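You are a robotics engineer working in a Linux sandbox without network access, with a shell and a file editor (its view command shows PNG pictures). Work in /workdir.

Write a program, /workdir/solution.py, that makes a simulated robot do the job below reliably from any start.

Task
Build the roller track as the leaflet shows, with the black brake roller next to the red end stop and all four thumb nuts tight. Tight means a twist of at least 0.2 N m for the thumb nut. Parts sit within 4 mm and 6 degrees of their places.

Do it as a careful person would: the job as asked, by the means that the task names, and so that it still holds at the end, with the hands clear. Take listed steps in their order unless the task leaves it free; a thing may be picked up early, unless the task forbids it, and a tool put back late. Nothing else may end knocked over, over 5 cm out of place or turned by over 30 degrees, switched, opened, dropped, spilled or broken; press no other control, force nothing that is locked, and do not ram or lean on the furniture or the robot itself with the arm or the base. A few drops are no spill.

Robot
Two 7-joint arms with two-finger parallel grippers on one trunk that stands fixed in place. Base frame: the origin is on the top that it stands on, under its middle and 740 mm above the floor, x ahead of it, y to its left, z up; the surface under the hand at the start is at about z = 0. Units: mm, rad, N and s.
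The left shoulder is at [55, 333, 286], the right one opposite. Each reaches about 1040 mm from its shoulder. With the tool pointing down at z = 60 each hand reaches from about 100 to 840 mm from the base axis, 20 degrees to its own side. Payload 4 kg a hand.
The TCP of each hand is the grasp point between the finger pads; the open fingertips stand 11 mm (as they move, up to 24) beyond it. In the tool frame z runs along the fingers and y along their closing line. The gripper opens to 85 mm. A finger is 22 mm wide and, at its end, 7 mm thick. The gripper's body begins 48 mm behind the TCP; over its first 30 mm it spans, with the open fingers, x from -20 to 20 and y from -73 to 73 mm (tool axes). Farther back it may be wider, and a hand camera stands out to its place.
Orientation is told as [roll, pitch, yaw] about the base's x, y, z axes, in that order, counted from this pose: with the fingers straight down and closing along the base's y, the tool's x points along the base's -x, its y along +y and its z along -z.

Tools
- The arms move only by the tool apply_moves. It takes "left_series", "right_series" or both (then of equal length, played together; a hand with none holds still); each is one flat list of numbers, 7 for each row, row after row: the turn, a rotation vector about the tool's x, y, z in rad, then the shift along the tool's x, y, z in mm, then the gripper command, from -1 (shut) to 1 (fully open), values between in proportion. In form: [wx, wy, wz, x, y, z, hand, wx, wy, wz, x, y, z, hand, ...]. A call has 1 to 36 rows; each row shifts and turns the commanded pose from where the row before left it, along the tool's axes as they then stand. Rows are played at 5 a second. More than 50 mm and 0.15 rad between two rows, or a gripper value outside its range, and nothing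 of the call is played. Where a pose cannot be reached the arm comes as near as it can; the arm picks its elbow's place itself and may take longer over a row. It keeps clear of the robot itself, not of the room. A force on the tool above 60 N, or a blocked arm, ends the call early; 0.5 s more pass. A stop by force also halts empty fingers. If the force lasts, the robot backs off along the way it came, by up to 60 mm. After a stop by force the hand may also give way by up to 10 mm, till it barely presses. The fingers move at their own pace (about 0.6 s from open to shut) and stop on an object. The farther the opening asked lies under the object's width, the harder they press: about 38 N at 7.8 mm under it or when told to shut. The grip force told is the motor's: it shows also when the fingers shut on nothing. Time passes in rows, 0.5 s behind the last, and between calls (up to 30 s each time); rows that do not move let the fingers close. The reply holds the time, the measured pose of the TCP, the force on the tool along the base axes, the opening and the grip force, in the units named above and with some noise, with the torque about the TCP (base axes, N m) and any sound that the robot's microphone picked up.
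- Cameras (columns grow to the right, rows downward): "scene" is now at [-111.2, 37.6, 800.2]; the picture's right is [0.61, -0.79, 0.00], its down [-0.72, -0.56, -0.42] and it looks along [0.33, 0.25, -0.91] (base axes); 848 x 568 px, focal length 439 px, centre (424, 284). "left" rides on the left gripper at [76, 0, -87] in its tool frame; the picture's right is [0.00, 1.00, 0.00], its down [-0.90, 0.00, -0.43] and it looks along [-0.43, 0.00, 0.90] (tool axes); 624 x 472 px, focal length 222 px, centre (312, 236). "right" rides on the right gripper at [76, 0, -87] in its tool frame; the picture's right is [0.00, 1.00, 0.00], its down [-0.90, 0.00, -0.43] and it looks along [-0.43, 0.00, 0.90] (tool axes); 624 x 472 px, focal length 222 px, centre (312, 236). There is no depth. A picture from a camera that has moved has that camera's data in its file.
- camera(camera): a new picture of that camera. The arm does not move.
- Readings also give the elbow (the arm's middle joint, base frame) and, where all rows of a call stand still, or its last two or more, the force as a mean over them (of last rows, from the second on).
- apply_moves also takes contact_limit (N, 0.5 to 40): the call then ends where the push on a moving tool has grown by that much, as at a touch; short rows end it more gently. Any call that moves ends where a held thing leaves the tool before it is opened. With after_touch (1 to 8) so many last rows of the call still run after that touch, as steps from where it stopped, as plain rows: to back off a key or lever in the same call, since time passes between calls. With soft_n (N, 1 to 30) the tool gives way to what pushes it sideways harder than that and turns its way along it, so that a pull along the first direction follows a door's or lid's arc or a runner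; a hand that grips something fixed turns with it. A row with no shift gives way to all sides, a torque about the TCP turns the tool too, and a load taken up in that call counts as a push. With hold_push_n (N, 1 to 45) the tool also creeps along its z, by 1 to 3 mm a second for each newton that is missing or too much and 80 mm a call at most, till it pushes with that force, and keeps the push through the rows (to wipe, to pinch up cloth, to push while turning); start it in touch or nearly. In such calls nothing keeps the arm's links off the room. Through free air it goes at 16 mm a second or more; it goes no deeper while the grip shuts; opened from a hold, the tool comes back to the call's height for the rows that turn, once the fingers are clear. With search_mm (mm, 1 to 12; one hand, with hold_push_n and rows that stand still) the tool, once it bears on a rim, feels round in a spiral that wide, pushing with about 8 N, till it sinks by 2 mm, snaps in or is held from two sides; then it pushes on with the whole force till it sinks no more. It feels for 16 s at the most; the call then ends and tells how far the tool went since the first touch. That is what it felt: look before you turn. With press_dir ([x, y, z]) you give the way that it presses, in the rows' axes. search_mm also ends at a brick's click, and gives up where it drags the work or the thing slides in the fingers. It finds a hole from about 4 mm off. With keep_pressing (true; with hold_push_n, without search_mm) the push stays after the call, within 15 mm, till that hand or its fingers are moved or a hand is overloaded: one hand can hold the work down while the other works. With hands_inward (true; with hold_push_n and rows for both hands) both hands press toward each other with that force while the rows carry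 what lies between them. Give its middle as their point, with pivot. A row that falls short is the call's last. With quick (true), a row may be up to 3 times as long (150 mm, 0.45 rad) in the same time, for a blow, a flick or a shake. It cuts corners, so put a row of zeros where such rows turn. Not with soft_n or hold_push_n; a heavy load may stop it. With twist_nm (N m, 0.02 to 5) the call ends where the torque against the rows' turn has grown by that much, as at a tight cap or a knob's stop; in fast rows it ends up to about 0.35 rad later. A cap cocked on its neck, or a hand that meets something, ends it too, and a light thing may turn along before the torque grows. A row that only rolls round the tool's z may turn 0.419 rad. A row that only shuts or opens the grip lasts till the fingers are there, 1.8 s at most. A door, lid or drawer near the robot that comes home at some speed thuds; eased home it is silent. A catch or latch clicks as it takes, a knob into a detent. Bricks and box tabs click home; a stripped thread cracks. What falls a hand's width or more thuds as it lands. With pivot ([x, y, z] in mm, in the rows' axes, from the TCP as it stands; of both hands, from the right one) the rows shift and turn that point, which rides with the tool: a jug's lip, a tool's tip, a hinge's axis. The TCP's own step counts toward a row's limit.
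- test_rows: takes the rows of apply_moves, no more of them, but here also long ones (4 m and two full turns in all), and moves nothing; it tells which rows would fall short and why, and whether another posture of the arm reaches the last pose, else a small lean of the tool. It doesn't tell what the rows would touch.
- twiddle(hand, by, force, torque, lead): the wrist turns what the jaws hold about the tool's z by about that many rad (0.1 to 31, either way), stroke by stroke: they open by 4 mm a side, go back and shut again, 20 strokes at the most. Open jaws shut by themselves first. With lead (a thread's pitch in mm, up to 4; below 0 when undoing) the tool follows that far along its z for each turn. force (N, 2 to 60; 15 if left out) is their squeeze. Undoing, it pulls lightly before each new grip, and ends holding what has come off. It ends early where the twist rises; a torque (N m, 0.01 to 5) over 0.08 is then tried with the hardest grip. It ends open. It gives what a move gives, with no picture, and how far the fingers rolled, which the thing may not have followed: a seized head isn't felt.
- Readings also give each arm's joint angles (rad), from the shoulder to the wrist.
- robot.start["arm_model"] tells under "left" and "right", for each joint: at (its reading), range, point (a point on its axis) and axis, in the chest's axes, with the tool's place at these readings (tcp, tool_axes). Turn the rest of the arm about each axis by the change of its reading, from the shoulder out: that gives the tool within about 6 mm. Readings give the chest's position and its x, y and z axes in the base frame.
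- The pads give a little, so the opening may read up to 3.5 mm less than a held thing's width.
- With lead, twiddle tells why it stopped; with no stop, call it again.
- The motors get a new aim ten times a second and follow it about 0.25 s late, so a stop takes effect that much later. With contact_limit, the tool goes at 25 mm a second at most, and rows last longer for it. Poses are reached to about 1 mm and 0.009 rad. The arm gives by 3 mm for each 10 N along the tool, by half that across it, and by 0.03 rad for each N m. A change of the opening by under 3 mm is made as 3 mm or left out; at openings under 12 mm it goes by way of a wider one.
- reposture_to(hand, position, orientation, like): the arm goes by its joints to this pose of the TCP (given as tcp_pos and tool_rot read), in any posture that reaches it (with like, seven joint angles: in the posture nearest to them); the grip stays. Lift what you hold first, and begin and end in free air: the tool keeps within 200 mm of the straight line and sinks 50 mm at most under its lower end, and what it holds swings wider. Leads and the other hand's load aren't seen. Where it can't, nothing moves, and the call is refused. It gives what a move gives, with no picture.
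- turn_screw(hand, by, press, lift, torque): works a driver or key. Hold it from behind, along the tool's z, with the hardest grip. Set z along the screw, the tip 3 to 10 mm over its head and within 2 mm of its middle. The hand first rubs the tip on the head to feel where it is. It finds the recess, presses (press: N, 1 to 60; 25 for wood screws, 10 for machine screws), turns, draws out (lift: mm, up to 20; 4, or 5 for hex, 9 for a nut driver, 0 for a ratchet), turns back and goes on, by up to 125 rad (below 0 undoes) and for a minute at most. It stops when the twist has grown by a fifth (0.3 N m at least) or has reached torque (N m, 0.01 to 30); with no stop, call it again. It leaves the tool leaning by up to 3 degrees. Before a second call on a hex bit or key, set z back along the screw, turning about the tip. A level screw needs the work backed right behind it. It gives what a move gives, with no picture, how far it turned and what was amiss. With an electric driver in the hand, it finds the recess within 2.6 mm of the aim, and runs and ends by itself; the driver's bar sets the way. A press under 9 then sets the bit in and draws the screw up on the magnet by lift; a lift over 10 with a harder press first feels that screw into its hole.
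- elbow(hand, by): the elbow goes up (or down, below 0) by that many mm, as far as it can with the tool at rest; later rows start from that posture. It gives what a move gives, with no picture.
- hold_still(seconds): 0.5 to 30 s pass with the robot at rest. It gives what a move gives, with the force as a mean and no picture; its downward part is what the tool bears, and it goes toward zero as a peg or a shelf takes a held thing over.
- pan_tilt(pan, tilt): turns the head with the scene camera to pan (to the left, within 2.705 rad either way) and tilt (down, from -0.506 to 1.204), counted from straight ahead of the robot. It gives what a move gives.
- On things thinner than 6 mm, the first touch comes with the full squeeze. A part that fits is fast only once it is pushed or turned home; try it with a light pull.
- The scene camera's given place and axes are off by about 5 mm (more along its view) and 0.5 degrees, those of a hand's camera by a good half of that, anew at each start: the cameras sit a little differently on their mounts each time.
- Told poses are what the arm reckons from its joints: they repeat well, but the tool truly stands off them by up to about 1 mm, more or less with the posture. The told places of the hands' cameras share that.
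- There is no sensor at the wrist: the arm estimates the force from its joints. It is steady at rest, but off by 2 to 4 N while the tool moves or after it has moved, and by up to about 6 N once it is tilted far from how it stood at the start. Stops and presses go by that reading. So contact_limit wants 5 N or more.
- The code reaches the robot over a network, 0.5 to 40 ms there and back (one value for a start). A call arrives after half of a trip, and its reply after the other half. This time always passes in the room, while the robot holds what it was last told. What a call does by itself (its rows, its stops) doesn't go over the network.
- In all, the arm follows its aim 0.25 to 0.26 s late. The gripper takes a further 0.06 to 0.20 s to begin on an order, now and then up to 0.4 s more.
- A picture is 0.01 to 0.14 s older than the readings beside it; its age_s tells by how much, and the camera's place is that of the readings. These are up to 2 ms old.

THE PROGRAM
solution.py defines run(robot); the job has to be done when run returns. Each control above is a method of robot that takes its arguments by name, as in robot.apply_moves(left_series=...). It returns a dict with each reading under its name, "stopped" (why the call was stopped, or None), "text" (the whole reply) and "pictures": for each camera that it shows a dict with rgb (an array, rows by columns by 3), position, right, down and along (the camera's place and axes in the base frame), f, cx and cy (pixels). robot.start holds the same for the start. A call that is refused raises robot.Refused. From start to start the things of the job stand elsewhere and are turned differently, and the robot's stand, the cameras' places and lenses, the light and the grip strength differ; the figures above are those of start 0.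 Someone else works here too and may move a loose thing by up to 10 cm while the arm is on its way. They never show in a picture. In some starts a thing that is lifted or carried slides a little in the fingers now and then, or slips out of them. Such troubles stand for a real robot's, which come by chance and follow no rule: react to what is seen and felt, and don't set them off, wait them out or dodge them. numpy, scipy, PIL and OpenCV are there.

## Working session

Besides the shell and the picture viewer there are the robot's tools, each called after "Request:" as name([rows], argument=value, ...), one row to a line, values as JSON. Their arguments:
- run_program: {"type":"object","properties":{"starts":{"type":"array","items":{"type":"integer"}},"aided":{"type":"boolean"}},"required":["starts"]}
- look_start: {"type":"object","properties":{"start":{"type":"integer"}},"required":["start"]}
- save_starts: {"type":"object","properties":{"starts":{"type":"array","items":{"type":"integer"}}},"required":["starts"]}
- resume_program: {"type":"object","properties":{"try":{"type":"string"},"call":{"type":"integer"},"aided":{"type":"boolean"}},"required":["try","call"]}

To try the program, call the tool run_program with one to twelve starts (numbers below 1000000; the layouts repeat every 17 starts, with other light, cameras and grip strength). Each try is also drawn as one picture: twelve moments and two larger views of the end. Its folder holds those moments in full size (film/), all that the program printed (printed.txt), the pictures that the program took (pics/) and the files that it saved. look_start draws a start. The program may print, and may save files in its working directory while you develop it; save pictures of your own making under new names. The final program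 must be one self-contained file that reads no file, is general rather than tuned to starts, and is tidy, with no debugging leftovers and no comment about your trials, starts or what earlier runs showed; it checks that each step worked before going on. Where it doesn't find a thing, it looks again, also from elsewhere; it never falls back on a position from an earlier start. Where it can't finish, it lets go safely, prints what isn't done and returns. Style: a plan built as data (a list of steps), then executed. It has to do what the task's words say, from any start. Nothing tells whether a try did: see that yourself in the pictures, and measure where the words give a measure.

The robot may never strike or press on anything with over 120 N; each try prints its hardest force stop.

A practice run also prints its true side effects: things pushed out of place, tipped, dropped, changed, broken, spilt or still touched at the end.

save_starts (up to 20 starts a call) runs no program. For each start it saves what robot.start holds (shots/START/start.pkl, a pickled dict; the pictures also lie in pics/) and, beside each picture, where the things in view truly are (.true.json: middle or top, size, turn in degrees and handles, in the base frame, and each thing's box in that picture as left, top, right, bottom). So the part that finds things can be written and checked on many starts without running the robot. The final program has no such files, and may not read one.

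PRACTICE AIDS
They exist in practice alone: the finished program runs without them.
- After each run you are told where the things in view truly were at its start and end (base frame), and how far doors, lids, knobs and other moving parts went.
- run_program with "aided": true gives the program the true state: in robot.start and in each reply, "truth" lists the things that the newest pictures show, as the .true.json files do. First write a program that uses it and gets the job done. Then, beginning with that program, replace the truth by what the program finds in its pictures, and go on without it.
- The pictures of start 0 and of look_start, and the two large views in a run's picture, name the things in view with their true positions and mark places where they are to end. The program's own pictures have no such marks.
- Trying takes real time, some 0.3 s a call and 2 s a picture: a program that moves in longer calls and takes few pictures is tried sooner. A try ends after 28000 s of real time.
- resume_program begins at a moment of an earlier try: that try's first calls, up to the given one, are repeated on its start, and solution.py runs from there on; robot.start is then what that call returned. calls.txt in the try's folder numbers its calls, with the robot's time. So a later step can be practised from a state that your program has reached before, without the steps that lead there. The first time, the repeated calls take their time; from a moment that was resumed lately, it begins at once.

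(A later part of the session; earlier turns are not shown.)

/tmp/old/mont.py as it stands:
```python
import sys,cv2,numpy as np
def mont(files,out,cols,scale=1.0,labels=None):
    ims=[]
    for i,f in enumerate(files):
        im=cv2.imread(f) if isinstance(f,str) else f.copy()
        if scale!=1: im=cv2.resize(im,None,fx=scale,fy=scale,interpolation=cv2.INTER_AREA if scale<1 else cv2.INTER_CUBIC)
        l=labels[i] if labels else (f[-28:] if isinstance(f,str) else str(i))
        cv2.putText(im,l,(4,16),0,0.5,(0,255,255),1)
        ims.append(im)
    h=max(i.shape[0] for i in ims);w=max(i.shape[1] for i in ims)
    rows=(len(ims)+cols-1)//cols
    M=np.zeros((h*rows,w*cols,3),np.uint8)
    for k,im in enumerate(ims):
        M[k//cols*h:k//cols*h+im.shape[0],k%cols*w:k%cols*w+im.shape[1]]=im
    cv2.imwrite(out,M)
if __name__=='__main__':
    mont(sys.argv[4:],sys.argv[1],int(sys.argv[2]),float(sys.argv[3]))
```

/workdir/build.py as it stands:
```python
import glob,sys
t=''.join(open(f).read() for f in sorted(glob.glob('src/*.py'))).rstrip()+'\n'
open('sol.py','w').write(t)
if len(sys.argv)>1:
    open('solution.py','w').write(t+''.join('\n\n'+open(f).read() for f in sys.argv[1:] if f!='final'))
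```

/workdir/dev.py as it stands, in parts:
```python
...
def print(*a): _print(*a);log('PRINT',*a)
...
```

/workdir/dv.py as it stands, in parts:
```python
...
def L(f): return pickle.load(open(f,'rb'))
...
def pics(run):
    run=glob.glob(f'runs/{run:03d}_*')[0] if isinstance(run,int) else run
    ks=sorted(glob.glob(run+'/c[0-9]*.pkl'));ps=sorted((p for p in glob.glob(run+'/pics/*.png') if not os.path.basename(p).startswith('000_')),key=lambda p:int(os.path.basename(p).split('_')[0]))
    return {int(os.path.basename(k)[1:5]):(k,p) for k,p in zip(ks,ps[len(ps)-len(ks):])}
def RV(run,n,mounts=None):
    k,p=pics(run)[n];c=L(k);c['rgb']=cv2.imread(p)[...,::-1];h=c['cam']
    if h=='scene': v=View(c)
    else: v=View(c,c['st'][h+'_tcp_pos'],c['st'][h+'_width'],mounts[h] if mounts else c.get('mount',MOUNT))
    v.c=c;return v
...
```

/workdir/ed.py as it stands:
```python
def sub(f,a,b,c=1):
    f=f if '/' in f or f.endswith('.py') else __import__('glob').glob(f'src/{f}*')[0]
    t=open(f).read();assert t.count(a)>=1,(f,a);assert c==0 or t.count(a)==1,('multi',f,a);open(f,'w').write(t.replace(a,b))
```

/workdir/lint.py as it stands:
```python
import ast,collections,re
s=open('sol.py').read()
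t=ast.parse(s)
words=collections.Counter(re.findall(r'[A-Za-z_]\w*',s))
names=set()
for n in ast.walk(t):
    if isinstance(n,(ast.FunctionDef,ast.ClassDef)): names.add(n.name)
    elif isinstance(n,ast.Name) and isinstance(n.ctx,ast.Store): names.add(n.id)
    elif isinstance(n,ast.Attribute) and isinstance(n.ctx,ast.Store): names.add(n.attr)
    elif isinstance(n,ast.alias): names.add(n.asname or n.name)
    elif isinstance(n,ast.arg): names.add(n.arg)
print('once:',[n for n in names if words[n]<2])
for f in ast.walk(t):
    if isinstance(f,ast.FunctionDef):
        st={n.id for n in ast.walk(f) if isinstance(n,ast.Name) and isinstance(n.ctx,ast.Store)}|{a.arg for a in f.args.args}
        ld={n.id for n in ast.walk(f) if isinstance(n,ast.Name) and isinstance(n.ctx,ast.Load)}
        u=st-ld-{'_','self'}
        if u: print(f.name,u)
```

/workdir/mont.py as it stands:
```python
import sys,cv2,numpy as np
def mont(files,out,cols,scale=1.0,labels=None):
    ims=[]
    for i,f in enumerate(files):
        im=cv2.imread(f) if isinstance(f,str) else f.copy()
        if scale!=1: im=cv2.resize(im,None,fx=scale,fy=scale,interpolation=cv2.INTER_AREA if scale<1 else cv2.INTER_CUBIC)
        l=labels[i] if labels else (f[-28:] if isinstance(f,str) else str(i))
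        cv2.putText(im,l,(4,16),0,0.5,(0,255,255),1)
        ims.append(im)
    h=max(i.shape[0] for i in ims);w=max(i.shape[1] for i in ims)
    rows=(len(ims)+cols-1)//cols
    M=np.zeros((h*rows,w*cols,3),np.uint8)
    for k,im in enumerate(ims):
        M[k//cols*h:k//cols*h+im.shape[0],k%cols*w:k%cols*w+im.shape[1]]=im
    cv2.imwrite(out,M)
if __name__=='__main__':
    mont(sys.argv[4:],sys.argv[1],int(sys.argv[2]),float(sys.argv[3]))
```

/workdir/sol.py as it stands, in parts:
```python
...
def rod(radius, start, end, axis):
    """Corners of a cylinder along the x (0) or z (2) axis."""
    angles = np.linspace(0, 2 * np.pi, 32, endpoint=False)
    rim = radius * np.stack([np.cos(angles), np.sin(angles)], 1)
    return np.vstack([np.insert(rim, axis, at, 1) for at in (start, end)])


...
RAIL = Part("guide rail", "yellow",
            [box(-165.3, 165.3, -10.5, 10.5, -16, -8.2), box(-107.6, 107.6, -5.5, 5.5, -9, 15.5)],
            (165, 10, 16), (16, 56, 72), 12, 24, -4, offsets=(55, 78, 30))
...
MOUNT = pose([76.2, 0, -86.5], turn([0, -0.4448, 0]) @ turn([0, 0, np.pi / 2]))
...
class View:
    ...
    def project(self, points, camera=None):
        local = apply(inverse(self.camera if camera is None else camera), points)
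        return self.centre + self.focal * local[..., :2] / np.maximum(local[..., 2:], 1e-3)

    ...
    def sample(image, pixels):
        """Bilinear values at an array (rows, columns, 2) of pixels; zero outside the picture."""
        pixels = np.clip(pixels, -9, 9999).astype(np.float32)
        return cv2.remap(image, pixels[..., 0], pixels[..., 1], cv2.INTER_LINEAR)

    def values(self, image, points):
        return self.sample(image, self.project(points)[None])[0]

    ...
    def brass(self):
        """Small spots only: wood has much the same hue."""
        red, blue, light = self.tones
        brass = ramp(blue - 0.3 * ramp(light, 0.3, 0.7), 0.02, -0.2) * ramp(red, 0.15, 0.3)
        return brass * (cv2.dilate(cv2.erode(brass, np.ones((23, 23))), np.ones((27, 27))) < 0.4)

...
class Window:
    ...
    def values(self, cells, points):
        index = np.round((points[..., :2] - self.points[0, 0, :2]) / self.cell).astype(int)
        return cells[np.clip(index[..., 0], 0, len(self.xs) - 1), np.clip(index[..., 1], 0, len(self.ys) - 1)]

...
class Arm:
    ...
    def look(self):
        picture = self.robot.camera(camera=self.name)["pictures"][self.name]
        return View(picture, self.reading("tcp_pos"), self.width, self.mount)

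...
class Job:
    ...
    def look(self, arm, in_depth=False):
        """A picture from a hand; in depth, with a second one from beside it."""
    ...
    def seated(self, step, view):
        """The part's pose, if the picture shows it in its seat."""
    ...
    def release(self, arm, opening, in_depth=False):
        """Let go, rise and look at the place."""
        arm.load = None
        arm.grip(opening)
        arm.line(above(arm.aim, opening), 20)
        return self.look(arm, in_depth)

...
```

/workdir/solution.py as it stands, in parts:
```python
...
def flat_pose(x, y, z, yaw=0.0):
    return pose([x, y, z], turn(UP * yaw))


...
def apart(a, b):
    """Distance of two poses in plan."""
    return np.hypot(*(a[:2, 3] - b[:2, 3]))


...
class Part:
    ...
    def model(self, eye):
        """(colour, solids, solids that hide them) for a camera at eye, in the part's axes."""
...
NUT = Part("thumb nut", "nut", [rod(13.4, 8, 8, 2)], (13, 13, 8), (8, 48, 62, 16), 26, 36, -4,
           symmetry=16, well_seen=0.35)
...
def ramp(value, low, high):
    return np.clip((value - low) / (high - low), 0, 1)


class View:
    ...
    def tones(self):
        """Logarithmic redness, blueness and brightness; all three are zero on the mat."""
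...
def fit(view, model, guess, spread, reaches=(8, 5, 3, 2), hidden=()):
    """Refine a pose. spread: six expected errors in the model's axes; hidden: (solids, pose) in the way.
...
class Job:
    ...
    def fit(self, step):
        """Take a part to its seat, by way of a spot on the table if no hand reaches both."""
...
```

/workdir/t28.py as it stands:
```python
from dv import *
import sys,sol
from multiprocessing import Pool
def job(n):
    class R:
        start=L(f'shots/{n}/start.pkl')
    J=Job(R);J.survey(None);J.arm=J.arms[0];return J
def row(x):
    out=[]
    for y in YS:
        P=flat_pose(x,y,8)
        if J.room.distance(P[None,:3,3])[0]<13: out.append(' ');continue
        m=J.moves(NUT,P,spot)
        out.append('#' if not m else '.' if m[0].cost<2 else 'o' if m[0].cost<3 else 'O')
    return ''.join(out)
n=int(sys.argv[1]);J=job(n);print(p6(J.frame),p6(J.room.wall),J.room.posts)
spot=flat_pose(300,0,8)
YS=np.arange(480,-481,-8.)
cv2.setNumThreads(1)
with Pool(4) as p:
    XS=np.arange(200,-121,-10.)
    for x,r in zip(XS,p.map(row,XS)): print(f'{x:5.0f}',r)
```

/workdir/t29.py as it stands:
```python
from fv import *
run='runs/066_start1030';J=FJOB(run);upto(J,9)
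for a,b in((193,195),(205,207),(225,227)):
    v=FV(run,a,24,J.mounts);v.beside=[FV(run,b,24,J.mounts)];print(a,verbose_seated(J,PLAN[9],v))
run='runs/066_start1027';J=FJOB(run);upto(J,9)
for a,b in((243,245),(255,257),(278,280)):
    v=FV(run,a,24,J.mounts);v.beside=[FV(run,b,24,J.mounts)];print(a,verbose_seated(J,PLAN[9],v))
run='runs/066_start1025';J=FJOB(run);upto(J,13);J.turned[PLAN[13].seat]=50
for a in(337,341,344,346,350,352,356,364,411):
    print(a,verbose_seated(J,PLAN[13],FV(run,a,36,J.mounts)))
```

View /workdir/v/m1.png

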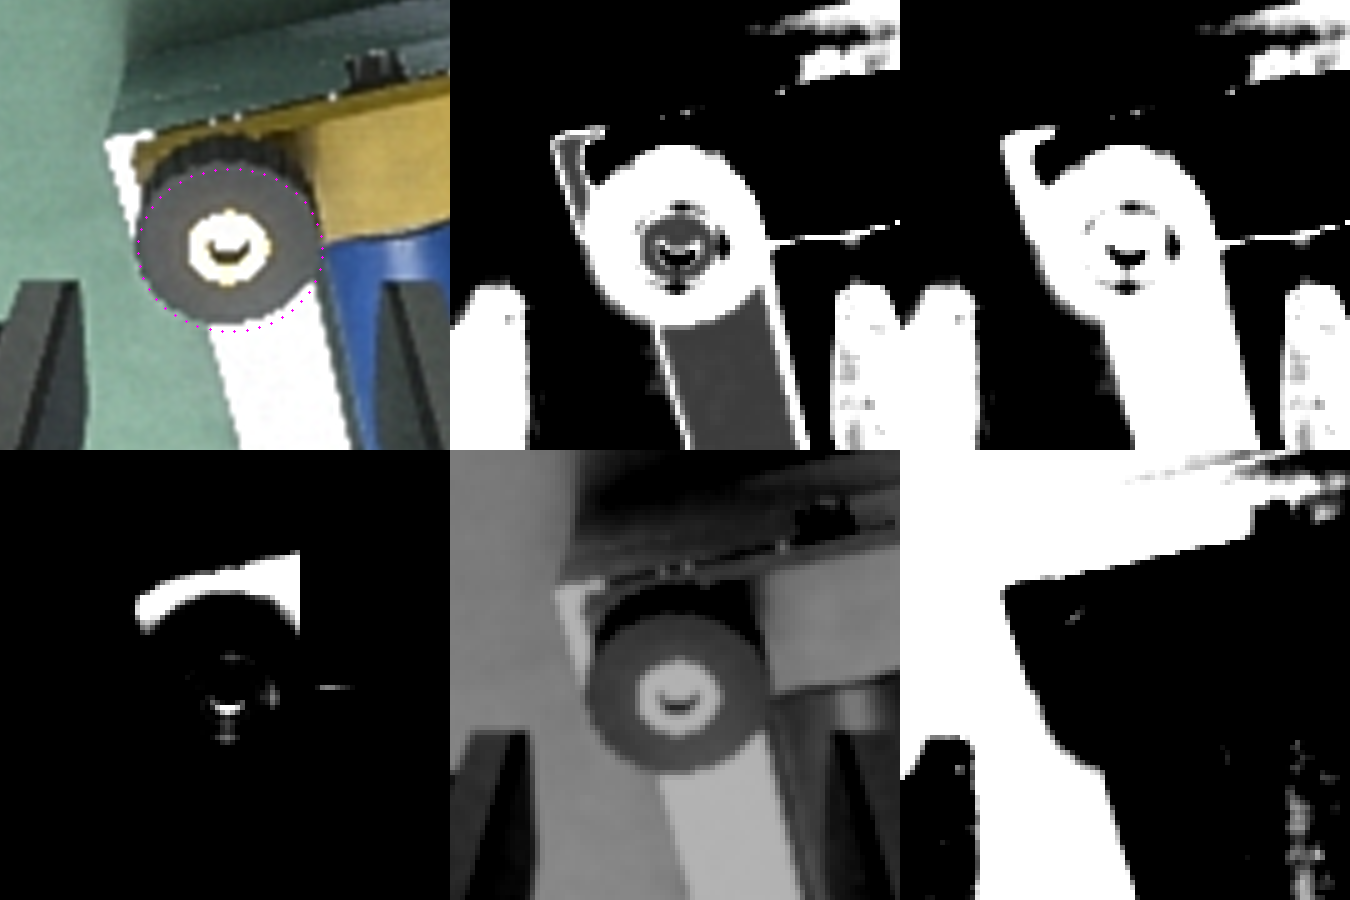

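```bash
cd /workdir && cat > t31.py <<'EOF'
from dv import *
from multiprocessing import Pool
def one(run):
    out=[]
    try: PS=pics(run)
    except Exception: return out
    for n,(k,p) in PS.items():
        c=L(k)
        if c['cam']=='scene' or not c.get('truth') or 'mount' not in c: continue
        nuts=[x for x in c['truth'] if x['name']=='thumb nut' and np.linalg.norm(np.array(x['centre'])-c['position'])<330 and (abs(x['centre'][2]-8)<.6 or 55<x['centre'][2]<63)]
        if not nuts or np.allclose(c['mount'],MOUNT): continue
        v=RV(run,n)
        for x in nuts:
            top=np.array(x['centre'])+[0,0,8]
            if v.values(v.free,top+rod(7,0,0,2)).min()<.99: continue
            rgb=v.sample(v.smooth,v.project(top+rod(4.4,0,0,2))[None])[0]
            ring=v.sample(v.smooth,v.project(top+rod(10,0,0,2))[None])[0]
            out.append((run,n,top,float(v.values(v.brass,top+rod(4.4,0,0,2)).mean()),np.median(rgb,0),float(v.values(v.nut,top+rod(10,0,0,2)).mean()),np.median(ring,0)))
    return out
if __name__=='__main__':
    cv2.setNumThreads(1)
    runs=[r for r in sorted(glob.glob('runs/0[456]*_start*')) if os.path.exists(r+'/s18.pkl')]
    print(len(runs))
    with Pool(4) as p: R=sum(p.map(one,runs),[])
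    pickle.dump(R,open('/tmp/brass.pkl','wb'))
    b=np.array([r[3] for r in R]);print(len(R),np.histogram(b,[0,.2,.4,.6,.8,1.01])[0])
    bright=[r for r in R if r[3]<.5 and r[4].max()>170]
    print(len(bright))
    for r in bright[::max(1,len(bright)//40)]: print(r[0][5:],r[1],r[2].round(),round(r[3],2),r[4].round(),round(r[5],2),r[6].round())
EOF
time python3 t31.py
```

```text
39
1853 [   8    8   16   55 1766]
12
053_start72 230 [237. 572.  64.] 0.05 [181. 178. 167.] 1.0 [69. 67. 62.]
053_start72 292 [373. 572.  64.] 0.42 [203. 199. 180.] 1.0 [67. 65. 60.]
053_start72 385 [237. 268.  64.] 0.2 [209. 200. 183.] 1.0 [81. 77. 71.]
053_start72 388 [ 87. 140.  16.] 0.4 [216. 207. 186.] 1.0 [104. 100.  93.]
053_start72 482 [237. 268.  64.] 0.19 [215. 205. 179.] 1.0 [87. 82. 77.]
060_start83 172 [ 525. -467.   16.] 0.39 [243. 241. 217.] 1.0 [88. 86. 78.]
060_start83 414 [ 367. -315.   64.] 0.09 [248. 241. 233.] 0.78 [90. 89. 80.]
062_start93 188 [291. -52.  16.] 0.29 [254. 254. 245.] 1.0 [109. 114. 115.]
062_start93 555 [373. 422.  64.] 0.19 [254. 254. 246.] 1.0 [ 97. 102. 104.]
062_start98 312 [ 187. -132.   70.] 0.4 [250. 248. 219.] 1.0 [86. 85. 83.]
064_start100 188 [ 152. -100.   70.] 0.35 [228. 229. 208.] 1.0 [76. 76. 74.]
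064_start101 288 [373. 122.  64.] 0.46 [245. 243. 228.] 1.0 [87. 84. 77.]
real	0m25.955s
user	0m37.009s
sys	0m3.700s
```

```bash
cd /workdir && cat ed.py && cp -r src src_final2 && cp solution.py solution_final2.py && python3 - <<'EOF'
from ed import sub
sub('20','''    def colour(self, name):''','''    @cached_property
    def core(self):
        """The brass core of a nut, which glare can turn white."""
        return np.maximum(self.brass, ramp(self.tones[2], 0.15, 0.35))

    def colour(self, name):''')
sub('15','''[rod(13.4, -8, -4, 2)]), ("brass", [rod(5.55, 8, 8, 2)], [])]''','''[rod(13.4, -8, -4, 2)]), ("core", [rod(5.55, 8, 8, 2)], [])]''')
EOF
python3 build.py; cat > t32.py <<'EOF'
from dv import *
from multiprocessing import Pool
R=pickle.load(open('/tmp/brass.pkl','rb'))
def old(eye): return [(c.replace('core','brass'),s,b) for c,s,b in NUT.model(eye)]
def one(r):
    v=RV(r[0],r[1]);P=flat_pose(*(r[2]-[0,0,8]));o=[]
    for m in(old,NUT.model):
        a,s=fit(v,m,P@flat_pose(1,-1,0),[3,2,.5,.001,.004,.02]);o+=[s,apart(a,P)]
    return o+[float(np.median(v.values(v.tones[2],r[2]+rod(4.4,0,0,2)))),float(np.median(v.values(v.tones[2],r[2]+rod(8,0,0,2))))]
if __name__=='__main__':
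    cv2.setNumThreads(1)
    with Pool(4) as p: A=np.array(p.map(one,R,20))
    print('share old',np.percentile(A[:,0],[0,1,5,50]),'new',np.percentile(A[:,2],[0,1,5,50]))
    print('err old',np.percentile(A[:,1],[50,95,99,100]),'new',np.percentile(A[:,3],[50,95,99,100]))
    print('ring light',np.percentile(A[:,5],[50,95,99,100]))
    for r,a in zip(R,A):
        if abs(a[0]-a[2])>.1: print(r[0][5:],r[1],r[2].round(),round(r[3],2),a)
EOF
time python3 t32.py; python3 t29.py | tail -9
```

```text
def sub(f,a,b,c=1):
    f=f if '/' in f or f.endswith('.py') else __import__('glob').glob(f'src/{f}*')[0]
    t=open(f).read();assert t.count(a)>=1,(f,a);assert c==0 or t.count(a)==1,('multi',f,a);open(f,'w').write(t.replace(a,b))
share old [0.   0.52 0.61 0.78] new [0.   0.53 0.61 0.78]
err old [0.62 1.49 2.12 3.13] new [0.62 1.49 2.12 3.13]
ring light [-0.8  -0.39 -0.29 -0.16]
053_start72 230 [237. 572.  64.] 0.05 [ 0.51  0.53  0.81  0.45  0.43 -0.47]
060_start83 172 [ 525. -467.   16.] 0.39 [ 0.66  0.07  0.77  0.15  0.55 -0.41]
060_start83 414 [ 367. -315.   64.] 0.09 [ 0.51  0.36  0.85  0.31  0.53 -0.37]
064_start100 108 [ 525. -467.   16.] 0.53 [ 0.31  0.71  0.44  0.25  0.49 -0.3 ]
337 0.76 [-0.31  0.41 -1.28 -0.01  0.05  0.  ] fill 0.84 | 0.72 [-0.27  0.84 -0.72 -0.    0.07  0.02] -> True
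341 0.69 [-0.32  0.54 -1.61 -0.01 -0.   -0.01] fill 0.85 | 0.70 [-0.42  1.13 -0.83 -0.    0.03 -0.19] -> True
344 0.80 [-0.09  1.17  0.27 -0.01 -0.14  0.  ] fill 0.83 | 0.79 [-0.32  1.29 -0.13 -0.   -0.11  0.07] -> True
346 0.81 [ 0.25  0.42  1.34 -0.02 -0.13 -0.  ] fill 0.80 | 0.81 [-0.12  0.99  0.66 -0.01 -0.19  0.07] -> True
350 0.79 [-0.54  0.87 -0.6  -0.01 -0.13  0.  ] fill 0.87 | 0.79 [-0.54  0.99 -0.56  0.   -0.09  0.05] -> True
352 0.80 [ 0.43  0.86  1.24 -0.02 -0.24 -0.01] fill 0.82 | 0.80 [-0.28  1.41  0.32 -0.01 -0.26 -0.22] -> True
356 0.79 [-0.33  0.6  -1.   -0.01  0.04  0.01] fill 0.89 | 0.80 [-0.04  1.03 -0.25 -0.    0.02  0.28] -> True
364 0.74 [-0.48  0.75 -1.24 -0.01 -0.05 -0.01] fill 0.88 | 0.74 [-0.36  1.14 -0.64 -0.   -0.02 -0.12] -> True
411 0.77 [-0.54  0.55 -1.61 -0.01  0.02  0.  ] fill 0.87 | 0.72 [-0.4   0.97 -0.96  0.    0.05  0.16] -> True
real	1m9.578s
user	1m57.169s
sys	0m15.566s
```

```bash
cd /workdir && python3 - <<'EOF'
from ed import sub
sub('60','''    def is_covered(self, step):''','''    def confirm(self, step, arm):
        """The part's pose, if it is in its seat. Where a hand's last picture leaves doubt, it looks again in depth."""
        placed = self.seated(step, self.views[0])
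        return self.seated(step, self.look(arm, True)) if placed is None and not self.views[0].beside else placed

    def is_covered(self, step):''')
sub('60','''                placed = self.seated(step, self.release(move.arm, part.opening, part is RAIL))
''','''                self.release(move.arm, part.opening, part is RAIL)
                placed = self.confirm(step, move.arm)
''')
sub('60','''        nut = self.seated(step, self.views[0])
''','''        nut = self.confirm(step, arm)
''')
sub('60','''        if self.seated(step, self.release(arm, NUT.opening)) is None or not tight:
''','''        self.release(arm, NUT.opening)
        if self.confirm(step, arm) is None or not tight:
''')
EOF
python3 build.py; sed -i 's/^spot=flat_pose(300,0,8)/spot=flat_pose(300,0,8)\nif len(sys.argv)>2: object.__setattr__(NUT,"leans",eval(sys.argv[2]))/; s/XS=np.arange(200,-121,-10.)/XS=np.arange(150,-61,-10.)/' t28.py; python3 t28.py 6 "(0,-.2,.2,-.4,.4,-.6,.6)"; python3 t28.py 6 "(0,-.2,.2,-.4,.4,-.6,.8)"
```

```text
[  304.    464.      0.      0.      0.  -1570.8] [724. 464.   0.   0.   0.   0.] [[  60.   329.9   52. ]
 [  60.  -330.1   52. ]
 [  10.     0.    55. ]]
  150 ...oooooooooooooooooooooooooooo...............................................................ooooooooooooOOOOOOOOOOOOOOO
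  140 ..ooooooooooOOOOOOOOOOooooooooooo............................................................oooooooooOOOOOOOOOOOOOOOOOOO
  130 .ooooooooooOOOOOOOOOOOOOOooooooooo..........................................................oooooOOOOOOOOOOOOOOOOOOOOOOOO
  120 .ooooooooooOOO##      OOOOooooooooo........................................................ooooOOOO      ##OOOOOOOOOOOOOO
  110 ooooooooooOOO#          OOOOooooooo.......................................................ooooOOO          #OOOOOOOOOOOOO
  100 oooooooooOOO#             OOooooooo....................ooooooooo.........................ooooOO             #OOOOOOOOOOOO
   90 oooooooooOO#              OOOoooooo..................ooooooOOOooooo......................ooooOO              #OOOOOOOOOOO
   80 ooooooooOOO#               OOOooooo.................oooOOOOOOOOOOoooo...................ooooOO               #OOOOOOOOOOO
   70 ooooooooOO#                #OOoooooo..............ooooOOO       OOOooo.................oooooO#                #OOOOOOOOOO
   60 ooooooooOO#                #OOoooooo.............oooOOO           OOooo................ooooOO#                #OOOOOOOOOO
   50 ooooooooOO#                #Ooooooo............ooooOO#             #OOooo.............oooooOO#                #OOOOOOOOOO
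   40 ooooooooOOO#               OOoooo.o............oooOO#               #OOooo............ooooooOO               #OOOOOOOOOOO
   30 oooooooooOO#              OOooooo.............oooO##                 ##Ooo...........oooooooOOO              #OOOOOOOOOOO
   20 oooooooooOOO#             OOoooo..............oooO##                 ##Oooo...........oooooooOO             #OOOOOOOOOOOO
   10 ooooooooooOOO#          OOOooooo..............oooO##                 ##Oooo...........oooooooOOOO          #OOOOOOOOOOOOO
    0 ooooooooooOOOO##      OOOOooooo................oooOO                 OOOooo..........ooooooooooOOOO      ##OOOOOOOOOOOOOO
  -10 .oooooooooooOOOOOOOOOOOOoooooooo................ooOO                 OOooo...........oooooooooooOOOOOOOOOOOOOOOOOOOOOOOOO
  -20 .ooooooooooooOOOOOOooooooooooooo................oooOO               OOooo.............oooooooooooooOOOOOOOOOOOOOOOOOOOOOO
  -30 .oooooooooooooooooooooooooooooo..................oooO#             #OOoo...............oooooooooooooOOOOOOOOOOOOOOOOOOOOO
  -40 ..oooooooooooooooooooooooooooo....................ooooO           OOOooo................oooooooooooooooOOOOOOOOOOOOOOOOOO
  -50 ..ooooooooooooooooooooooooooo......................oooOOO       OOOOooo..................ooooooooooooooOOOOOOOOOOOOOOOOOO
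  -60 ...oooooooooooooooooooooooo.........................oooOOOOOOOOOOOOoooo...................ooooooooooooOOOOOOOOOOOOOOOOOOO
[  304.    464.      0.      0.      0.  -1570.8] [724. 464.   0.   0.   0.   0.] [[  60.   329.9   52. ]
 [  60.  -330.1   52. ]
 [  10.     0.    55. ]]
  150 ...oooooooooooooooooooooooooooo...............................................................ooooooooooooOOOOOOOOOOOOOOO
  140 ..ooooooooooOOOOOOOOOOooooooooooo............................................................oooooooooOOOOOOOOOOOOOOOOOOO
  130 .ooooooooooOOOOOOOOOOOOOOooooooooo..........................................................oooooOOOOOOOOOOOOOOOOOOOOOOOO
  120 .ooooooooooOOO##      OOOOooooooooo........................................................ooooOOOO      ##OOOOOOOOOOOOOO
  110 ooooooooooOOO#          OOOOooooooo.......................................................ooooOOO          #OOOOOOOOOOOOO
  100 oooooooooOOO#             OOooooooo....................ooooooooo.........................ooooOO             #OOOOOOOOOOOO
   90 oooooooooOO#              OOOoooooo..................ooooooOOOooooo......................ooooOO              #OOOOOOOOOOO
   80 ooooooooOOO#               OOOooooo.................oooOOOOOOOOOOoooo...................ooooOO               #OOOOOOOOOOO
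   70 ooooooooOO#                #OOoooooo..............ooooOOO       OOOooo.................oooooO#                #OOOOOOOOOO
   60 ooooooooOO#                #OOoooooo.............oooOOO           OOooo................ooooOO#                #OOOOOOOOOO
   50 ooooooooOO#                #Ooooooo............ooooOOO             OOOooo.............oooooOO#                #OOOOOOOOOO
   40 ooooooooOOO#               OOoooo.o............oooOO#               #OOooo............ooooooOO               #OOOOOOOOOOO
   30 oooooooooOO#              OOooooo.............oooO##                 ##Ooo...........oooooooOOO              #OOOOOOOOOOO
   20 oooooooooOOO#             OOoooo..............oooO##                 ##Oooo...........oooooooOO             #OOOOOOOOOOOO
   10 ooooooooooOOO#          OOOooooo..............oooO##                 ##Oooo...........oooooooOOOO          #OOOOOOOOOOOOO
    0 ooooooooooOOOO##      OOOOooooo................oooOO                 OOOooo..........ooooooooooOOOO      ##OOOOOOOOOOOOOO
  -10 .oooooooooooOOOOOOOOOOOOoooooooo................ooOO                 OOooo...........oooooooooooOOOOOOOOOOOOOOOOOOOOOOOOO
  -20 .ooooooooooooOOOOOOooooooooooooo................oooOO               OOooo.............oooooooooooooOOOOOOOOOOOOOOOOOOOOOO
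  -30 .oooooooooooooooooooooooooooooo..................oooOO             OOOoo...............oooooooooooooOOOOOOOOOOOOOOOOOOOOO
  -40 ..oooooooooooooooooooooooooooo....................ooooO           OOOooo................oooooooooooooooOOOOOOOOOOOOOOOOOO
  -50 ..ooooooooooooooooooooooooooo......................oooOOO       OOOOooo..................ooooooooooooooOOOOOOOOOOOOOOOOOO
  -60 ...oooooooooooooooooooooooo.........................oooOOOOOOOOOOOOoooo...................ooooooooooooOOOOOOOOOOOOOOOOOOO
```

```bash
cd /workdir && python3 build.py final; python3 lint.py; awk 'length>120' solution.py; diff solution.py solution_final2.py
```

```text
once: []
160c160
<             return [(self.colour, self.solids, [rod(13.4, -8, -4, 2)]), ("core", [rod(5.55, 8, 8, 2)], [])]
---
>             return [(self.colour, self.solids, [rod(13.4, -8, -4, 2)]), ("brass", [rod(5.55, 8, 8, 2)], [])]
392,396d391
<     @cached_property
<     def core(self):
<         """The brass core of a nut, which glare can turn white."""
<         return np.maximum(self.brass, ramp(self.tones[2], 0.15, 0.35))
< 
1428,1432d1422
<     def confirm(self, step, arm):
<         """The part's pose, if it is in its seat. Where a hand's last picture leaves doubt, it looks again in depth."""
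<         placed = self.seated(step, self.views[0])
<         return self.seated(step, self.look(arm, True)) if placed is None and not self.views[0].beside else placed
< 
1819,1820c1809
<                 self.release(move.arm, part.opening, part is RAIL)
<                 placed = self.confirm(step, move.arm)
---
>                 placed = self.seated(step, self.release(move.arm, part.opening, part is RAIL))
1858c1847
<         nut = self.confirm(step, arm)
---
>         nut = self.seated(step, self.views[0])
1874,1875c1863
<         self.release(arm, NUT.opening)
<         if self.confirm(step, arm) is None or not tight:
---
>         if self.seated(step, self.release(arm, NUT.opening)) is None or not tight:
```

Request:
run_program(starts=[1033,1034,1035,1036,1037,1038,1039,1040])

```text
start 1033: the program ran to its end; ended at 961 s after 553 calls; force stops 0; side effects: none; picture: runs/067_start1033/film.png
truly, at the start (base frame, mm): track roller middle [296.0, 422.0, 22.0], turned 99.0 degrees; track roller middle [303.0, 380.0, 22.0], turned 99.0 degrees; track roller middle [317.0, 295.0, 22.0], turned 99.0 degrees; track roller middle [324.0, 253.0, 22.0], turned 99.0 degrees; brake roller middle [309.0, 343.0, 22.0], turned 99.0 degrees; end stop middle [410.0, -323.0, 26.0], turned -91.0 degrees; guide rail middle [217.0, -187.0, 16.0], turned -4.0 degrees; guide rail middle [351.0, -252.0, 16.0], turned -2.0 degrees; thumb nut middle [12.0, -216.0, 8.0], turned -61.0 degrees; thumb nut middle [145.0, -283.0, 8.0], turned 163.0 degrees; thumb nut middle [161.0, -351.0, 8.0], turned 99.0 degrees; thumb nut middle [265.0, -345.0, 8.0], turned 106.0 degrees; roller rest middle [310.0, 340.0, 6.0], turned -81.0 degrees; leaflet middle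 [559.0, 61.0, 133.0], turned -89.0 degrees
truly, at the end (base frame, mm): track roller middle [255.0, -5.0, 30.0], turned 90.0 degrees; track roller middle [254.0, 45.0, 30.0], turned 90.0 degrees; track roller middle [255.0, 146.0, 30.0], turned 90.0 degrees; track roller middle [255.0, 95.0, 30.0], turned 90.0 degrees; brake roller middle [255.0, -55.0, 30.0], turned 90.0 degrees; end stop middle [254.0, -95.0, 40.0], turned -90.0 degrees; guide rail middle [187.0, 21.0, 56.0], turned 90.0 degrees; guide rail middle [324.0, 19.0, 56.0], turned -90.0 degrees; thumb nut middle [323.0, -132.0, 56.0], turned -81.0 degrees; thumb nut middle [323.0, 172.0, 56.0], turned 51.0 degrees; thumb nut middle [187.0, -132.0, 56.0], turned 41.0 degrees; thumb nut middle [187.0, 172.0, 56.0], turned -21.0 degrees; yellow route label middle [216.0, 706.0, 75.0], turned -90.0 degrees; purple route label middle [216.0, 767.0, 75.0], turned -90.0 degrees; narrow label roll middle [355.0, -655.0, 37.0], turned 0.0 degrees; print head middle [255.0, -655.0, 19.0], turned -90.0 degrees
fit guide rail 1: the guide rail did not go into its seat
The track is built.

start 1034: the program ran to its end; ended at 822 s after 499 calls; force stops 0; side effects: none; picture: runs/067_start1034/film.png
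truly, at the start (base frame, mm): track roller middle [117.0, 216.0, 22.0], turned 102.0 degrees; track roller middle [126.0, 174.0, 22.0], turned 102.0 degrees; track roller middle [144.0, 90.0, 22.0], turned 102.0 degrees; track roller middle [153.0, 48.0, 22.0], turned 102.0 degrees; brake roller middle [133.0, 138.0, 22.0], turned 102.0 degrees; end stop middle [653.0, -329.0, 26.0], turned -40.0 degrees; guide rail middle [339.0, -387.0, 16.0], turned 28.0 degrees; guide rail middle [521.0, -323.0, 16.0], turned 45.0 degrees; thumb nut middle [566.0, -449.0, 8.0], turned 157.0 degrees; thumb nut middle [401.0, -558.0, 8.0], turned 169.0 degrees; thumb nut middle [499.0, -440.0, 8.0], turned 15.0 degrees; thumb nut middle [680.0, -424.0, 8.0], turned -176.0 degrees; peel bar middle [601.0, -594.0, 14.0], turned -45.0 degrees; roll guide middle [643.0, -523.0, 27.0], turned -45.0 degrees; leaflet middle [523.0, 67.0, 133.0], turned -45.0 degrees; roll guide middle [679.0, -559.0, 27.0], turned -45.0 degrees
truly, at the end (base frame, mm): track roller middle [325.0, -176.0, 30.0], turned 135.0 degrees; track roller middle [290.0, -141.0, 30.0], turned 135.0 degrees; track roller middle [254.0, -106.0, 30.0], turned 135.0 degrees; track roller middle [219.0, -70.0, 30.0], turned 135.0 degrees; brake roller middle [360.0, -212.0, 30.0], turned 135.0 degrees; end stop middle [390.0, -239.0, 40.0], turned -45.0 degrees; guide rail middle [260.0, -207.0, 56.0], turned -45.0 degrees; guide rail middle [356.0, -110.0, 56.0], turned 135.0 degrees; thumb nut middle [248.0, -4.0, 56.0], turned -172.0 degrees; thumb nut middle [367.0, -315.0, 56.0], turned 110.0 degrees; thumb nut middle [152.0, -100.0, 56.0], turned 2.0 degrees; thumb nut middle [463.0, -219.0, 56.0], turned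 98.0 degrees
The track is built.

start 1035: the program ran to its end; ended at 853 s after 507 calls; force stops 0; side effects: none; picture: runs/067_start1035/film.png
truly, at the start (base frame, mm): track roller middle [107.0, 209.0, 22.0], turned 136.0 degrees; track roller middle [138.0, 179.0, 22.0], turned 136.0 degrees; track roller middle [200.0, 119.0, 22.0], turned 136.0 degrees; track roller middle [231.0, 89.0, 22.0], turned 136.0 degrees; brake roller middle [165.0, 153.0, 22.0], turned 136.0 degrees; end stop middle [733.0, -306.0, 26.0], turned -6.0 degrees; guide rail middle [370.0, -397.0, 16.0], turned -140.0 degrees; guide rail middle [565.0, -322.0, 16.0], turned 45.0 degrees; thumb nut middle [347.0, -503.0, 8.0], turned -36.0 degrees; thumb nut middle [523.0, -599.0, 8.0], turned 96.0 degrees; thumb nut middle [525.0, -467.0, 8.0], turned 140.0 degrees; thumb nut middle [649.0, -364.0, 8.0], turned -166.0 degrees; leaflet middle [515.0, 77.0, 133.0], turned -45.0 degrees; peel bar middle [601.0, -594.0, 14.0], turned -45.0 degrees; roll guide middle [643.0, -523.0, 27.0], turned -45.0 degrees
truly, at the end (base frame, mm): track roller middle [325.0, -177.0, 30.0], turned -45.0 degrees; track roller middle [289.0, -141.0, 30.0], turned -45.0 degrees; track roller middle [254.0, -106.0, 30.0], turned 135.0 degrees; track roller middle [219.0, -70.0, 30.0], turned 135.0 degrees; brake roller middle [362.0, -212.0, 30.0], turned 135.0 degrees; end stop middle [389.0, -241.0, 40.0], turned -45.0 degrees; guide rail middle [260.0, -208.0, 56.0], turned 135.0 degrees; guide rail middle [355.0, -111.0, 56.0], turned 135.0 degrees; thumb nut middle [367.0, -315.0, 56.0], turned -73.0 degrees; thumb nut middle [248.0, -4.0, 56.0], turned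 142.0 degrees; thumb nut middle [152.0, -100.0, 56.0], turned 147.0 degrees; thumb nut middle [463.0, -218.0, 56.0], turned 177.0 degrees
The track is built.

start 1036: the program ran to its end; ended at 917 s after 531 calls; force stops 0; side effects: none; picture: runs/067_start1036/film.png
truly, at the start (base frame, mm): track roller middle [440.0, 378.0, 22.0], turned 70.0 degrees; track roller middle [425.0, 338.0, 22.0], turned 70.0 degrees; track roller middle [396.0, 257.0, 22.0], turned 70.0 degrees; track roller middle [381.0, 217.0, 22.0], turned 70.0 degrees; brake roller middle [412.0, 303.0, 22.0], turned 70.0 degrees; end stop middle [542.0, -380.0, 26.0], turned -85.0 degrees; guide rail middle [302.0, -225.0, 16.0], turned -174.0 degrees; guide rail middle [387.0, -293.0, 16.0], turned -1.0 degrees; thumb nut middle [158.0, -363.0, 8.0], turned -101.0 degrees; thumb nut middle [207.0, -460.0, 8.0], turned 120.0 degrees; thumb nut middle [213.0, -396.0, 8.0], turned 89.0 degrees; thumb nut middle [388.0, -413.0, 8.0], turned 38.0 degrees; leaflet middle [611.0, -45.0, 133.0], turned -89.0 degrees; roller rest middle [411.0, 300.0, 6.0], turned -110.0 degrees; network card middle [380.0, -550.0, 26.0], turned -90.0 degrees; roll guide middle [285.0, -525.0, 27.0], turned -90.0 degrees
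truly, at the end (base frame, mm): track roller middle [306.0, -55.0, 30.0], turned 90.0 degrees; track roller middle [305.0, -5.0, 30.0], turned 90.0 degrees; track roller middle [305.0, 45.0, 30.0], turned 90.0 degrees; track roller middle [305.0, 96.0, 30.0], turned 90.0 degrees; brake roller middle [305.0, -105.0, 30.0], turned 90.0 degrees; end stop middle [306.0, -145.0, 40.0], turned -90.0 degrees; guide rail middle [237.0, -30.0, 56.0], turned -90.0 degrees; guide rail middle [373.0, -29.0, 56.0], turned -90.0 degrees; thumb nut middle [373.0, -182.0, 56.0], turned 15.0 degrees; thumb nut middle [373.0, 122.0, 56.0], turned 43.0 degrees; thumb nut middle [237.0, -182.0, 56.0], turned 30.0 degrees; thumb nut middle [237.0, 122.0, 56.0], turned 52.0 degrees; yellow route label middle [266.0, 656.0, 75.0], turned -90.0 degrees; label dispenser middle [301.0, 778.0, 38.0], turned -90.0 degrees; narrow label roll middle [405.0, -705.0, 37.0], turned 0.0 degrees; print head middle [305.0, -705.0, 19.0], turned -90.0 degrees
fit guide rail 1: stopped in row 4 (right hand): the held thing left the tool; the commanded pose is now the measured one
fit thumb nut 4: stopped in row 15 (left hand): the held thing left the tool; the commanded pose is now the measured one
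The track is built.

start 1037: the program ran to its end; ended at 838 s after 487 calls; force stops 0; side effects: none; picture: runs/067_start1037/film.png
truly, at the start (base frame, mm): track roller middle [188.0, 785.0, 22.0], turned 118.0 degrees; track roller middle [208.0, 747.0, 22.0], turned 118.0 degrees; track roller middle [248.0, 670.0, 22.0], turned 118.0 degrees; track roller middle [268.0, 632.0, 22.0], turned 118.0 degrees; brake roller middle [226.0, 713.0, 22.0], turned 118.0 degrees; end stop middle [462.0, 21.0, 26.0], turned -160.0 degrees; guide rail middle [445.0, 307.0, 16.0], turned 95.0 degrees; guide rail middle [203.0, 133.0, 16.0], turned -15.0 degrees; thumb nut middle [210.0, -33.0, 8.0], turned 0.0 degrees; thumb nut middle [98.0, 32.0, 8.0], turned 36.0 degrees; thumb nut middle [200.0, 41.0, 8.0], turned -43.0 degrees; thumb nut middle [347.0, 27.0, 8.0], turned 11.0 degrees; roller rest middle [227.0, 711.0, 6.0], turned -62.0 degrees; network card middle [380.0, -150.0, 26.0], turned -90.0 degrees; roll guide middle [285.0, -125.0, 27.0], turned -90.0 degrees; roll guide middle [285.0, -175.0, 27.0], turned -90.0 degrees
truly, at the end (base frame, mm): track roller middle [305.0, 395.0, 30.0], turned 90.0 degrees; track roller middle [305.0, 345.0, 30.0], turned 90.0 degrees; track roller middle [304.0, 495.0, 30.0], turned 90.0 degrees; track roller middle [305.0, 446.0, 30.0], turned 90.0 degrees; brake roller middle [304.0, 295.0, 30.0], turned 90.0 degrees; end stop middle [304.0, 255.0, 40.0], turned -90.0 degrees; guide rail middle [236.0, 371.0, 56.0], turned 90.0 degrees; guide rail middle [374.0, 369.0, 56.0], turned -90.0 degrees; thumb nut middle [237.0, 218.0, 56.0], turned -80.0 degrees; thumb nut middle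 [373.0, 218.0, 56.0], turned -43.0 degrees; thumb nut middle [373.0, 522.0, 56.0], turned -10.0 degrees; thumb nut middle [237.0, 522.0, 56.0], turned 69.0 degrees; spare printer cover middle [375.0, -745.0, 32.0], turned -90.0 degrees; battery pack middle [225.0, -780.0, 28.0], turned -90.0 degrees; bearing clip middle [215.0, -665.0, 9.0], turned -90.0 degrees; bearing clip middle [215.0, -720.0, 9.0], turned -90.0 degrees
The track is built.

start 1038: the program ran to its end; ended at 927 s after 532 calls; force stops 0; side effects: none; picture: runs/067_start1038/film.png
truly, at the start (base frame, mm): track roller middle [195.0, 293.0, 22.0], turned 128.0 degrees; track roller middle [222.0, 259.0, 22.0], turned 128.0 degrees; track roller middle [275.0, 191.0, 22.0], turned 128.0 degrees; track roller middle [301.0, 157.0, 22.0], turned 128.0 degrees; brake roller middle [245.0, 229.0, 22.0], turned 128.0 degrees; end stop middle [390.0, -455.0, 26.0], turned -90.0 degrees; guide rail middle [340.0, -345.0, 16.0], turned 0.0 degrees; guide rail middle [361.0, -405.0, 16.0], turned 5.0 degrees; thumb nut middle [281.0, -558.0, 8.0], turned -59.0 degrees; thumb nut middle [271.0, -484.0, 8.0], turned 89.0 degrees; thumb nut middle [224.0, -502.0, 8.0], turned -28.0 degrees; leaflet middle [581.0, -93.0, 133.0], turned -99.0 degrees; network card middle [380.0, -650.0, 26.0], turned -90.0 degrees; roll guide middle [285.0, -625.0, 27.0], turned -90.0 degrees; roll guide middle [285.0, -675.0, 27.0], turned -90.0 degrees
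truly, at the end (base frame, mm): track roller middle [307.0, -154.0, 30.0], turned 90.0 degrees; track roller middle [305.0, -104.0, 30.0], turned 90.0 degrees; track roller middle [305.0, -55.0, 30.0], turned 90.0 degrees; track roller middle [305.0, -5.0, 30.0], turned 90.0 degrees; brake roller middle [304.0, -205.0, 30.0], turned 90.0 degrees; end stop middle [305.0, -245.0, 40.0], turned 90.0 degrees; guide rail middle [236.0, -129.0, 56.0], turned 90.0 degrees; guide rail middle [373.0, -129.0, 56.0], turned 90.0 degrees; thumb nut middle [373.0, -282.0, 56.0], turned -157.0 degrees; thumb nut middle [237.0, 22.0, 56.0], turned -14.0 degrees; thumb nut middle [373.0, 22.0, 56.0], turned -35.0 degrees; thumb nut middle [237.0, -282.0, 56.0], turned -56.0 degrees; purple route label middle [266.0, 617.0, 75.0], turned -90.0 degrees; yellow route label middle [266.0, 556.0, 75.0], turned -90.0 degrees; label dispenser middle [301.0, 678.0, 38.0], turned -90.0 degrees; roll guide middle [285.0, -675.0, 27.0], turned -90.0 degrees
fit the end stop: stopped in row 5 (right hand): the held thing left the tool; the commanded pose is now the measured one
The track is built.

start 1039: the program ran to its end; ended at 989 s after 523 calls; force stops 0; side effects: none; picture: runs/067_start1039/film.png
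truly, at the start (base frame, mm): track roller middle [286.0, 671.0, 22.0], turned 116.0 degrees; track roller middle [305.0, 633.0, 22.0], turned 116.0 degrees; track roller middle [342.0, 555.0, 22.0], turned 116.0 degrees; track roller middle [361.0, 516.0, 22.0], turned 116.0 degrees; brake roller middle [321.0, 599.0, 22.0], turned 116.0 degrees; end stop middle [430.0, -91.0, 26.0], turned -87.0 degrees; guide rail middle [328.0, 53.0, 16.0], turned 4.0 degrees; guide rail middle [340.0, 3.0, 16.0], turned 0.0 degrees; thumb nut middle [32.0, 107.0, 8.0], turned -178.0 degrees; thumb nut middle [98.0, -152.0, 8.0], turned -50.0 degrees; thumb nut middle [305.0, -68.0, 8.0], turned 62.0 degrees; thumb nut middle [224.0, -142.0, 8.0], turned -173.0 degrees; leaflet middle [576.0, 383.0, 133.0], turned -86.0 degrees; roller rest middle [322.0, 596.0, 6.0], turned -64.0 degrees; roll guide middle [285.0, -225.0, 27.0], turned -90.0 degrees; network card middle [380.0, -250.0, 26.0], turned -90.0 degrees
truly, at the end (base frame, mm): track roller middle [304.0, 246.0, 30.0], turned 90.0 degrees; track roller middle [304.0, 295.0, 30.0], turned 90.0 degrees; track roller middle [305.0, 345.0, 30.0], turned 90.0 degrees; track roller middle [306.0, 395.0, 30.0], turned 90.0 degrees; brake roller middle [304.0, 194.0, 30.0], turned 90.0 degrees; end stop middle [304.0, 155.0, 40.0], turned -90.0 degrees; guide rail middle [237.0, 271.0, 56.0], turned 90.0 degrees; guide rail middle [373.0, 269.0, 56.0], turned -90.0 degrees; thumb nut middle [373.0, 118.0, 56.0], turned -169.0 degrees; thumb nut middle [237.0, 118.0, 56.0], turned -127.0 degrees; thumb nut middle [237.0, 422.0, 56.0], turned 99.0 degrees; thumb nut middle [373.0, 422.0, 56.0], turned -175.0 degrees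; spare printer base middle [301.0, -620.0, 28.0], turned -90.0 degrees; bearing clip middle [215.0, -765.0, 9.0], turned -90.0 degrees; spare printer cover middle [375.0, -845.0, 32.0], turned -90.0 degrees; bearing clip middle [215.0, -820.0, 9.0], turned -90.0 degrees
The track is built.

start 1040: the program ran to its end; ended at 868 s after 557 calls; force stops 0; side effects: none; picture: runs/067_start1040/film.png
truly, at the start (base frame, mm): track roller middle [415.0, 470.0, 22.0], turned 85.0 degrees; track roller middle [411.0, 427.0, 22.0], turned 85.0 degrees; track roller middle [403.0, 341.0, 22.0], turned 85.0 degrees; track roller middle [399.0, 299.0, 22.0], turned 85.0 degrees; brake roller middle [407.0, 390.0, 22.0], turned 85.0 degrees; end stop middle [447.0, -269.0, 26.0], turned -79.0 degrees; guide rail middle [430.0, 21.0, 16.0], turned 86.0 degrees; guide rail middle [189.0, -197.0, 16.0], turned -176.0 degrees; thumb nut middle [156.0, -314.0, 8.0], turned -166.0 degrees; thumb nut middle [150.0, -375.0, 8.0], turned -51.0 degrees; thumb nut middle [315.0, -262.0, 8.0], turned 99.0 degrees; thumb nut middle [422.0, -330.0, 8.0], turned -145.0 degrees; leaflet middle [592.0, 33.0, 133.0], turned -97.0 degrees; roller rest middle [407.0, 387.0, 6.0], turned -95.0 degrees
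truly, at the end (base frame, mm): track roller middle [305.0, 45.0, 30.0], turned 90.0 degrees; track roller middle [305.0, 95.0, 30.0], turned 90.0 degrees; track roller middle [304.0, 145.0, 30.0], turned 90.0 degrees; track roller middle [305.0, 195.0, 30.0], turned 90.0 degrees; brake roller middle [304.0, -5.0, 30.0], turned 90.0 degrees; end stop middle [305.0, -45.0, 40.0], turned -90.0 degrees; guide rail middle [373.0, 71.0, 56.0], turned 90.0 degrees; guide rail middle [237.0, 71.0, 56.0], turned -90.0 degrees; thumb nut middle [237.0, -82.0, 56.0], turned 92.0 degrees; thumb nut middle [373.0, -82.0, 56.0], turned -175.0 degrees; thumb nut middle [237.0, 222.0, 56.0], turned -29.0 degrees; thumb nut middle [373.0, 222.0, 56.0], turned -156.0 degrees; narrow label roll middle [405.0, -605.0, 37.0], turned 0.0 degrees; print head middle [305.0, -605.0, 19.0], turned -90.0 degrees; platen roller middle [229.0, -603.0, 17.0], turned 0.0 degrees; spare printer base middle [301.0, -820.0, 28.0], turned -90.0 degrees
fit the end stop: stopped in row 5 (right hand): the held thing left the tool; the commanded pose is now the measured one
fit the end stop: stopped in row 4 (right hand): the held thing left the tool; the commanded pose is now the measured one
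The track is built.
```

```bash
cd /workdir && grep -H "left the tool" runs/0[3-6]*/printed.txt | sed 's/runs.//; s/.printed.txt//; s/: the held.*//' | awk '{printf "%s | ", $0} NR%2==0{print ""}'; echo; ls -d runs/0[3-6]*_start* | wc -l; for s in 1040; do ls runs/067_start$s/pics | grep png | sed 's/.png//' | tr '\n' ' '; done
```

```text
037_start49:fit thumb nut 3: stopped in row 10 (right hand) | 037_start53:fit thumb nut 3: stopped in row 8 (left hand) | 
052_start65:fit thumb nut 4: stopped in row 15 (right hand) | 052_start69:fit guide rail 2: stopped in row 6 (right hand) | 
053_start71:fit thumb nut 4: stopped in row 4 (left hand) | 053_start78:fit thumb nut 4: stopped in row 13 (right hand) | 
053_start79:fit thumb nut 3: stopped in row 4 (left hand) | 060_start84:fit thumb nut 4: stopped in row 9 (left hand) | 
060_start87:fit guide rail 1: stopped in row 5 (left hand) | 060_start87:fit guide rail 1: stopped in row 9 (left hand) | 
060_start87:fit thumb nut 3: stopped in row 8 (left hand) | 062_start93:fit guide rail 1: stopped in row 4 (left hand) | 
062_start93:fit thumb nut 4: stopped in row 13 (left hand) | 064_start173:fit thumb nut 1: stopped in row 9 (right hand) | 
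064_start173:fit thumb nut 4: stopped in row 12 (left hand) | 064_start99:fit thumb nut 2: stopped in row 19 (right hand) | 
066_start1027:fit the end stop: stopped in row 7 (left hand) | 066_start1028:fit the end stop: stopped in row 5 (left hand) | 
067_start1036:fit guide rail 1: stopped in row 4 (right hand) | 067_start1036:fit thumb nut 4: stopped in row 15 (left hand) | 
067_start1038:fit the end stop: stopped in row 5 (right hand) | 067_start1040:fit the end stop: stopped in row 5 (right hand) | 
067_start1040:fit the end stop: stopped in row 4 (right hand) | 
93
000_left 000_right 000_scene 004_right 006_right 009_right 011_right 015_left 018_left 020_left 023_left 027_left 032_left 035_left 043_left 046_left 053_left 056_left 064_left 068_left 076_left 079_left 086_left 089_left 098_left 100_left 106_left 109_left 115_left 118_left 129_left 130_scene 135_right 140_right 144_right 148_right 150_right 156_right 161_right 164_right 166_right 173_right 175_right 181_right 184_right 189_right 192_right 199_right 202_right 206_right 212_right 215_right 225_right 227_right 231_right 236_right 239_right 245_right 247_right 299_right 302_right 307_right 309_right 319_right 368_right 369_scene 371_right 374_left 376_left 378_left 415_left 417_left 420_left 425_left 427_left 433_left 435_left 513_left 516_left 521_left 524_left 529_left 531_left 605_left 607_left 609_left 
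```

```bash
cd /workdir && P=runs/067_start1040/pics; python3 mont.py v/m1.png 4 0.8 $P/135_right.png $P/140_right.png $P/144_right.png $P/148_right.png $P/150_right.png $P/156_right.png $P/161_right.png $P/164_right.png $P/166_right.png $P/173_right.png $P/175_right.png $P/181_right.png; sed -n 120,175p runs/067_start1040/calls.txt | tr '\n' ';'
```

```text
120 155.6 s apply_moves;121 156.5 s apply_moves;122 156.6 s camera;123 157.2 s test_rows;124 158.4 s apply_moves;125 158.4 s camera;126 159.7 s apply_moves;127 159.8 s camera;128 161.1 s apply_moves;129 161.4 s test_rows;130 162.2 s apply_moves;131 164.3 s apply_moves;132 165.2 s apply_moves;133 165.2 s camera;134 166.4 s apply_moves;135 167.5 s apply_moves;136 168.4 s apply_moves;137 168.4 s camera;138 169.1 s test_rows;139 170.4 s apply_moves;140 170.4 s camera;141 171.8 s apply_moves;142 171.8 s camera;143 173.3 s apply_moves;144 173.6 s test_rows;145 174.3 s apply_moves;146 176.5 s apply_moves;147 177.4 s apply_moves;148 177.4 s camera;149 180.8 s apply_moves;150 180.8 s camera;151 181.8 s apply_moves;152 183.7 s apply_moves;153 185.1 s apply_moves;154 186.2 s apply_moves;155 186.2 s camera;156 186.8 s test_rows;157 189.9 s apply_moves;158 189.9 s camera;159 190.3 s test_rows;160 191.2 s apply_moves;161 193.1 s apply_moves;162 194.1 s apply_moves;163 194.1 s camera;164 196.5 s apply_moves;165 196.5 s camera;166 197.4 s apply_moves;167 199.4 s apply_moves;168 200.7 s apply_moves;169 203.6 s apply_moves;170 205.1 s apply_moves;171 206.1 s apply_moves;172 206.1 s camera;173 207.6 s apply_moves;174 207.6 s camera;175 208.9 s apply_moves;
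```

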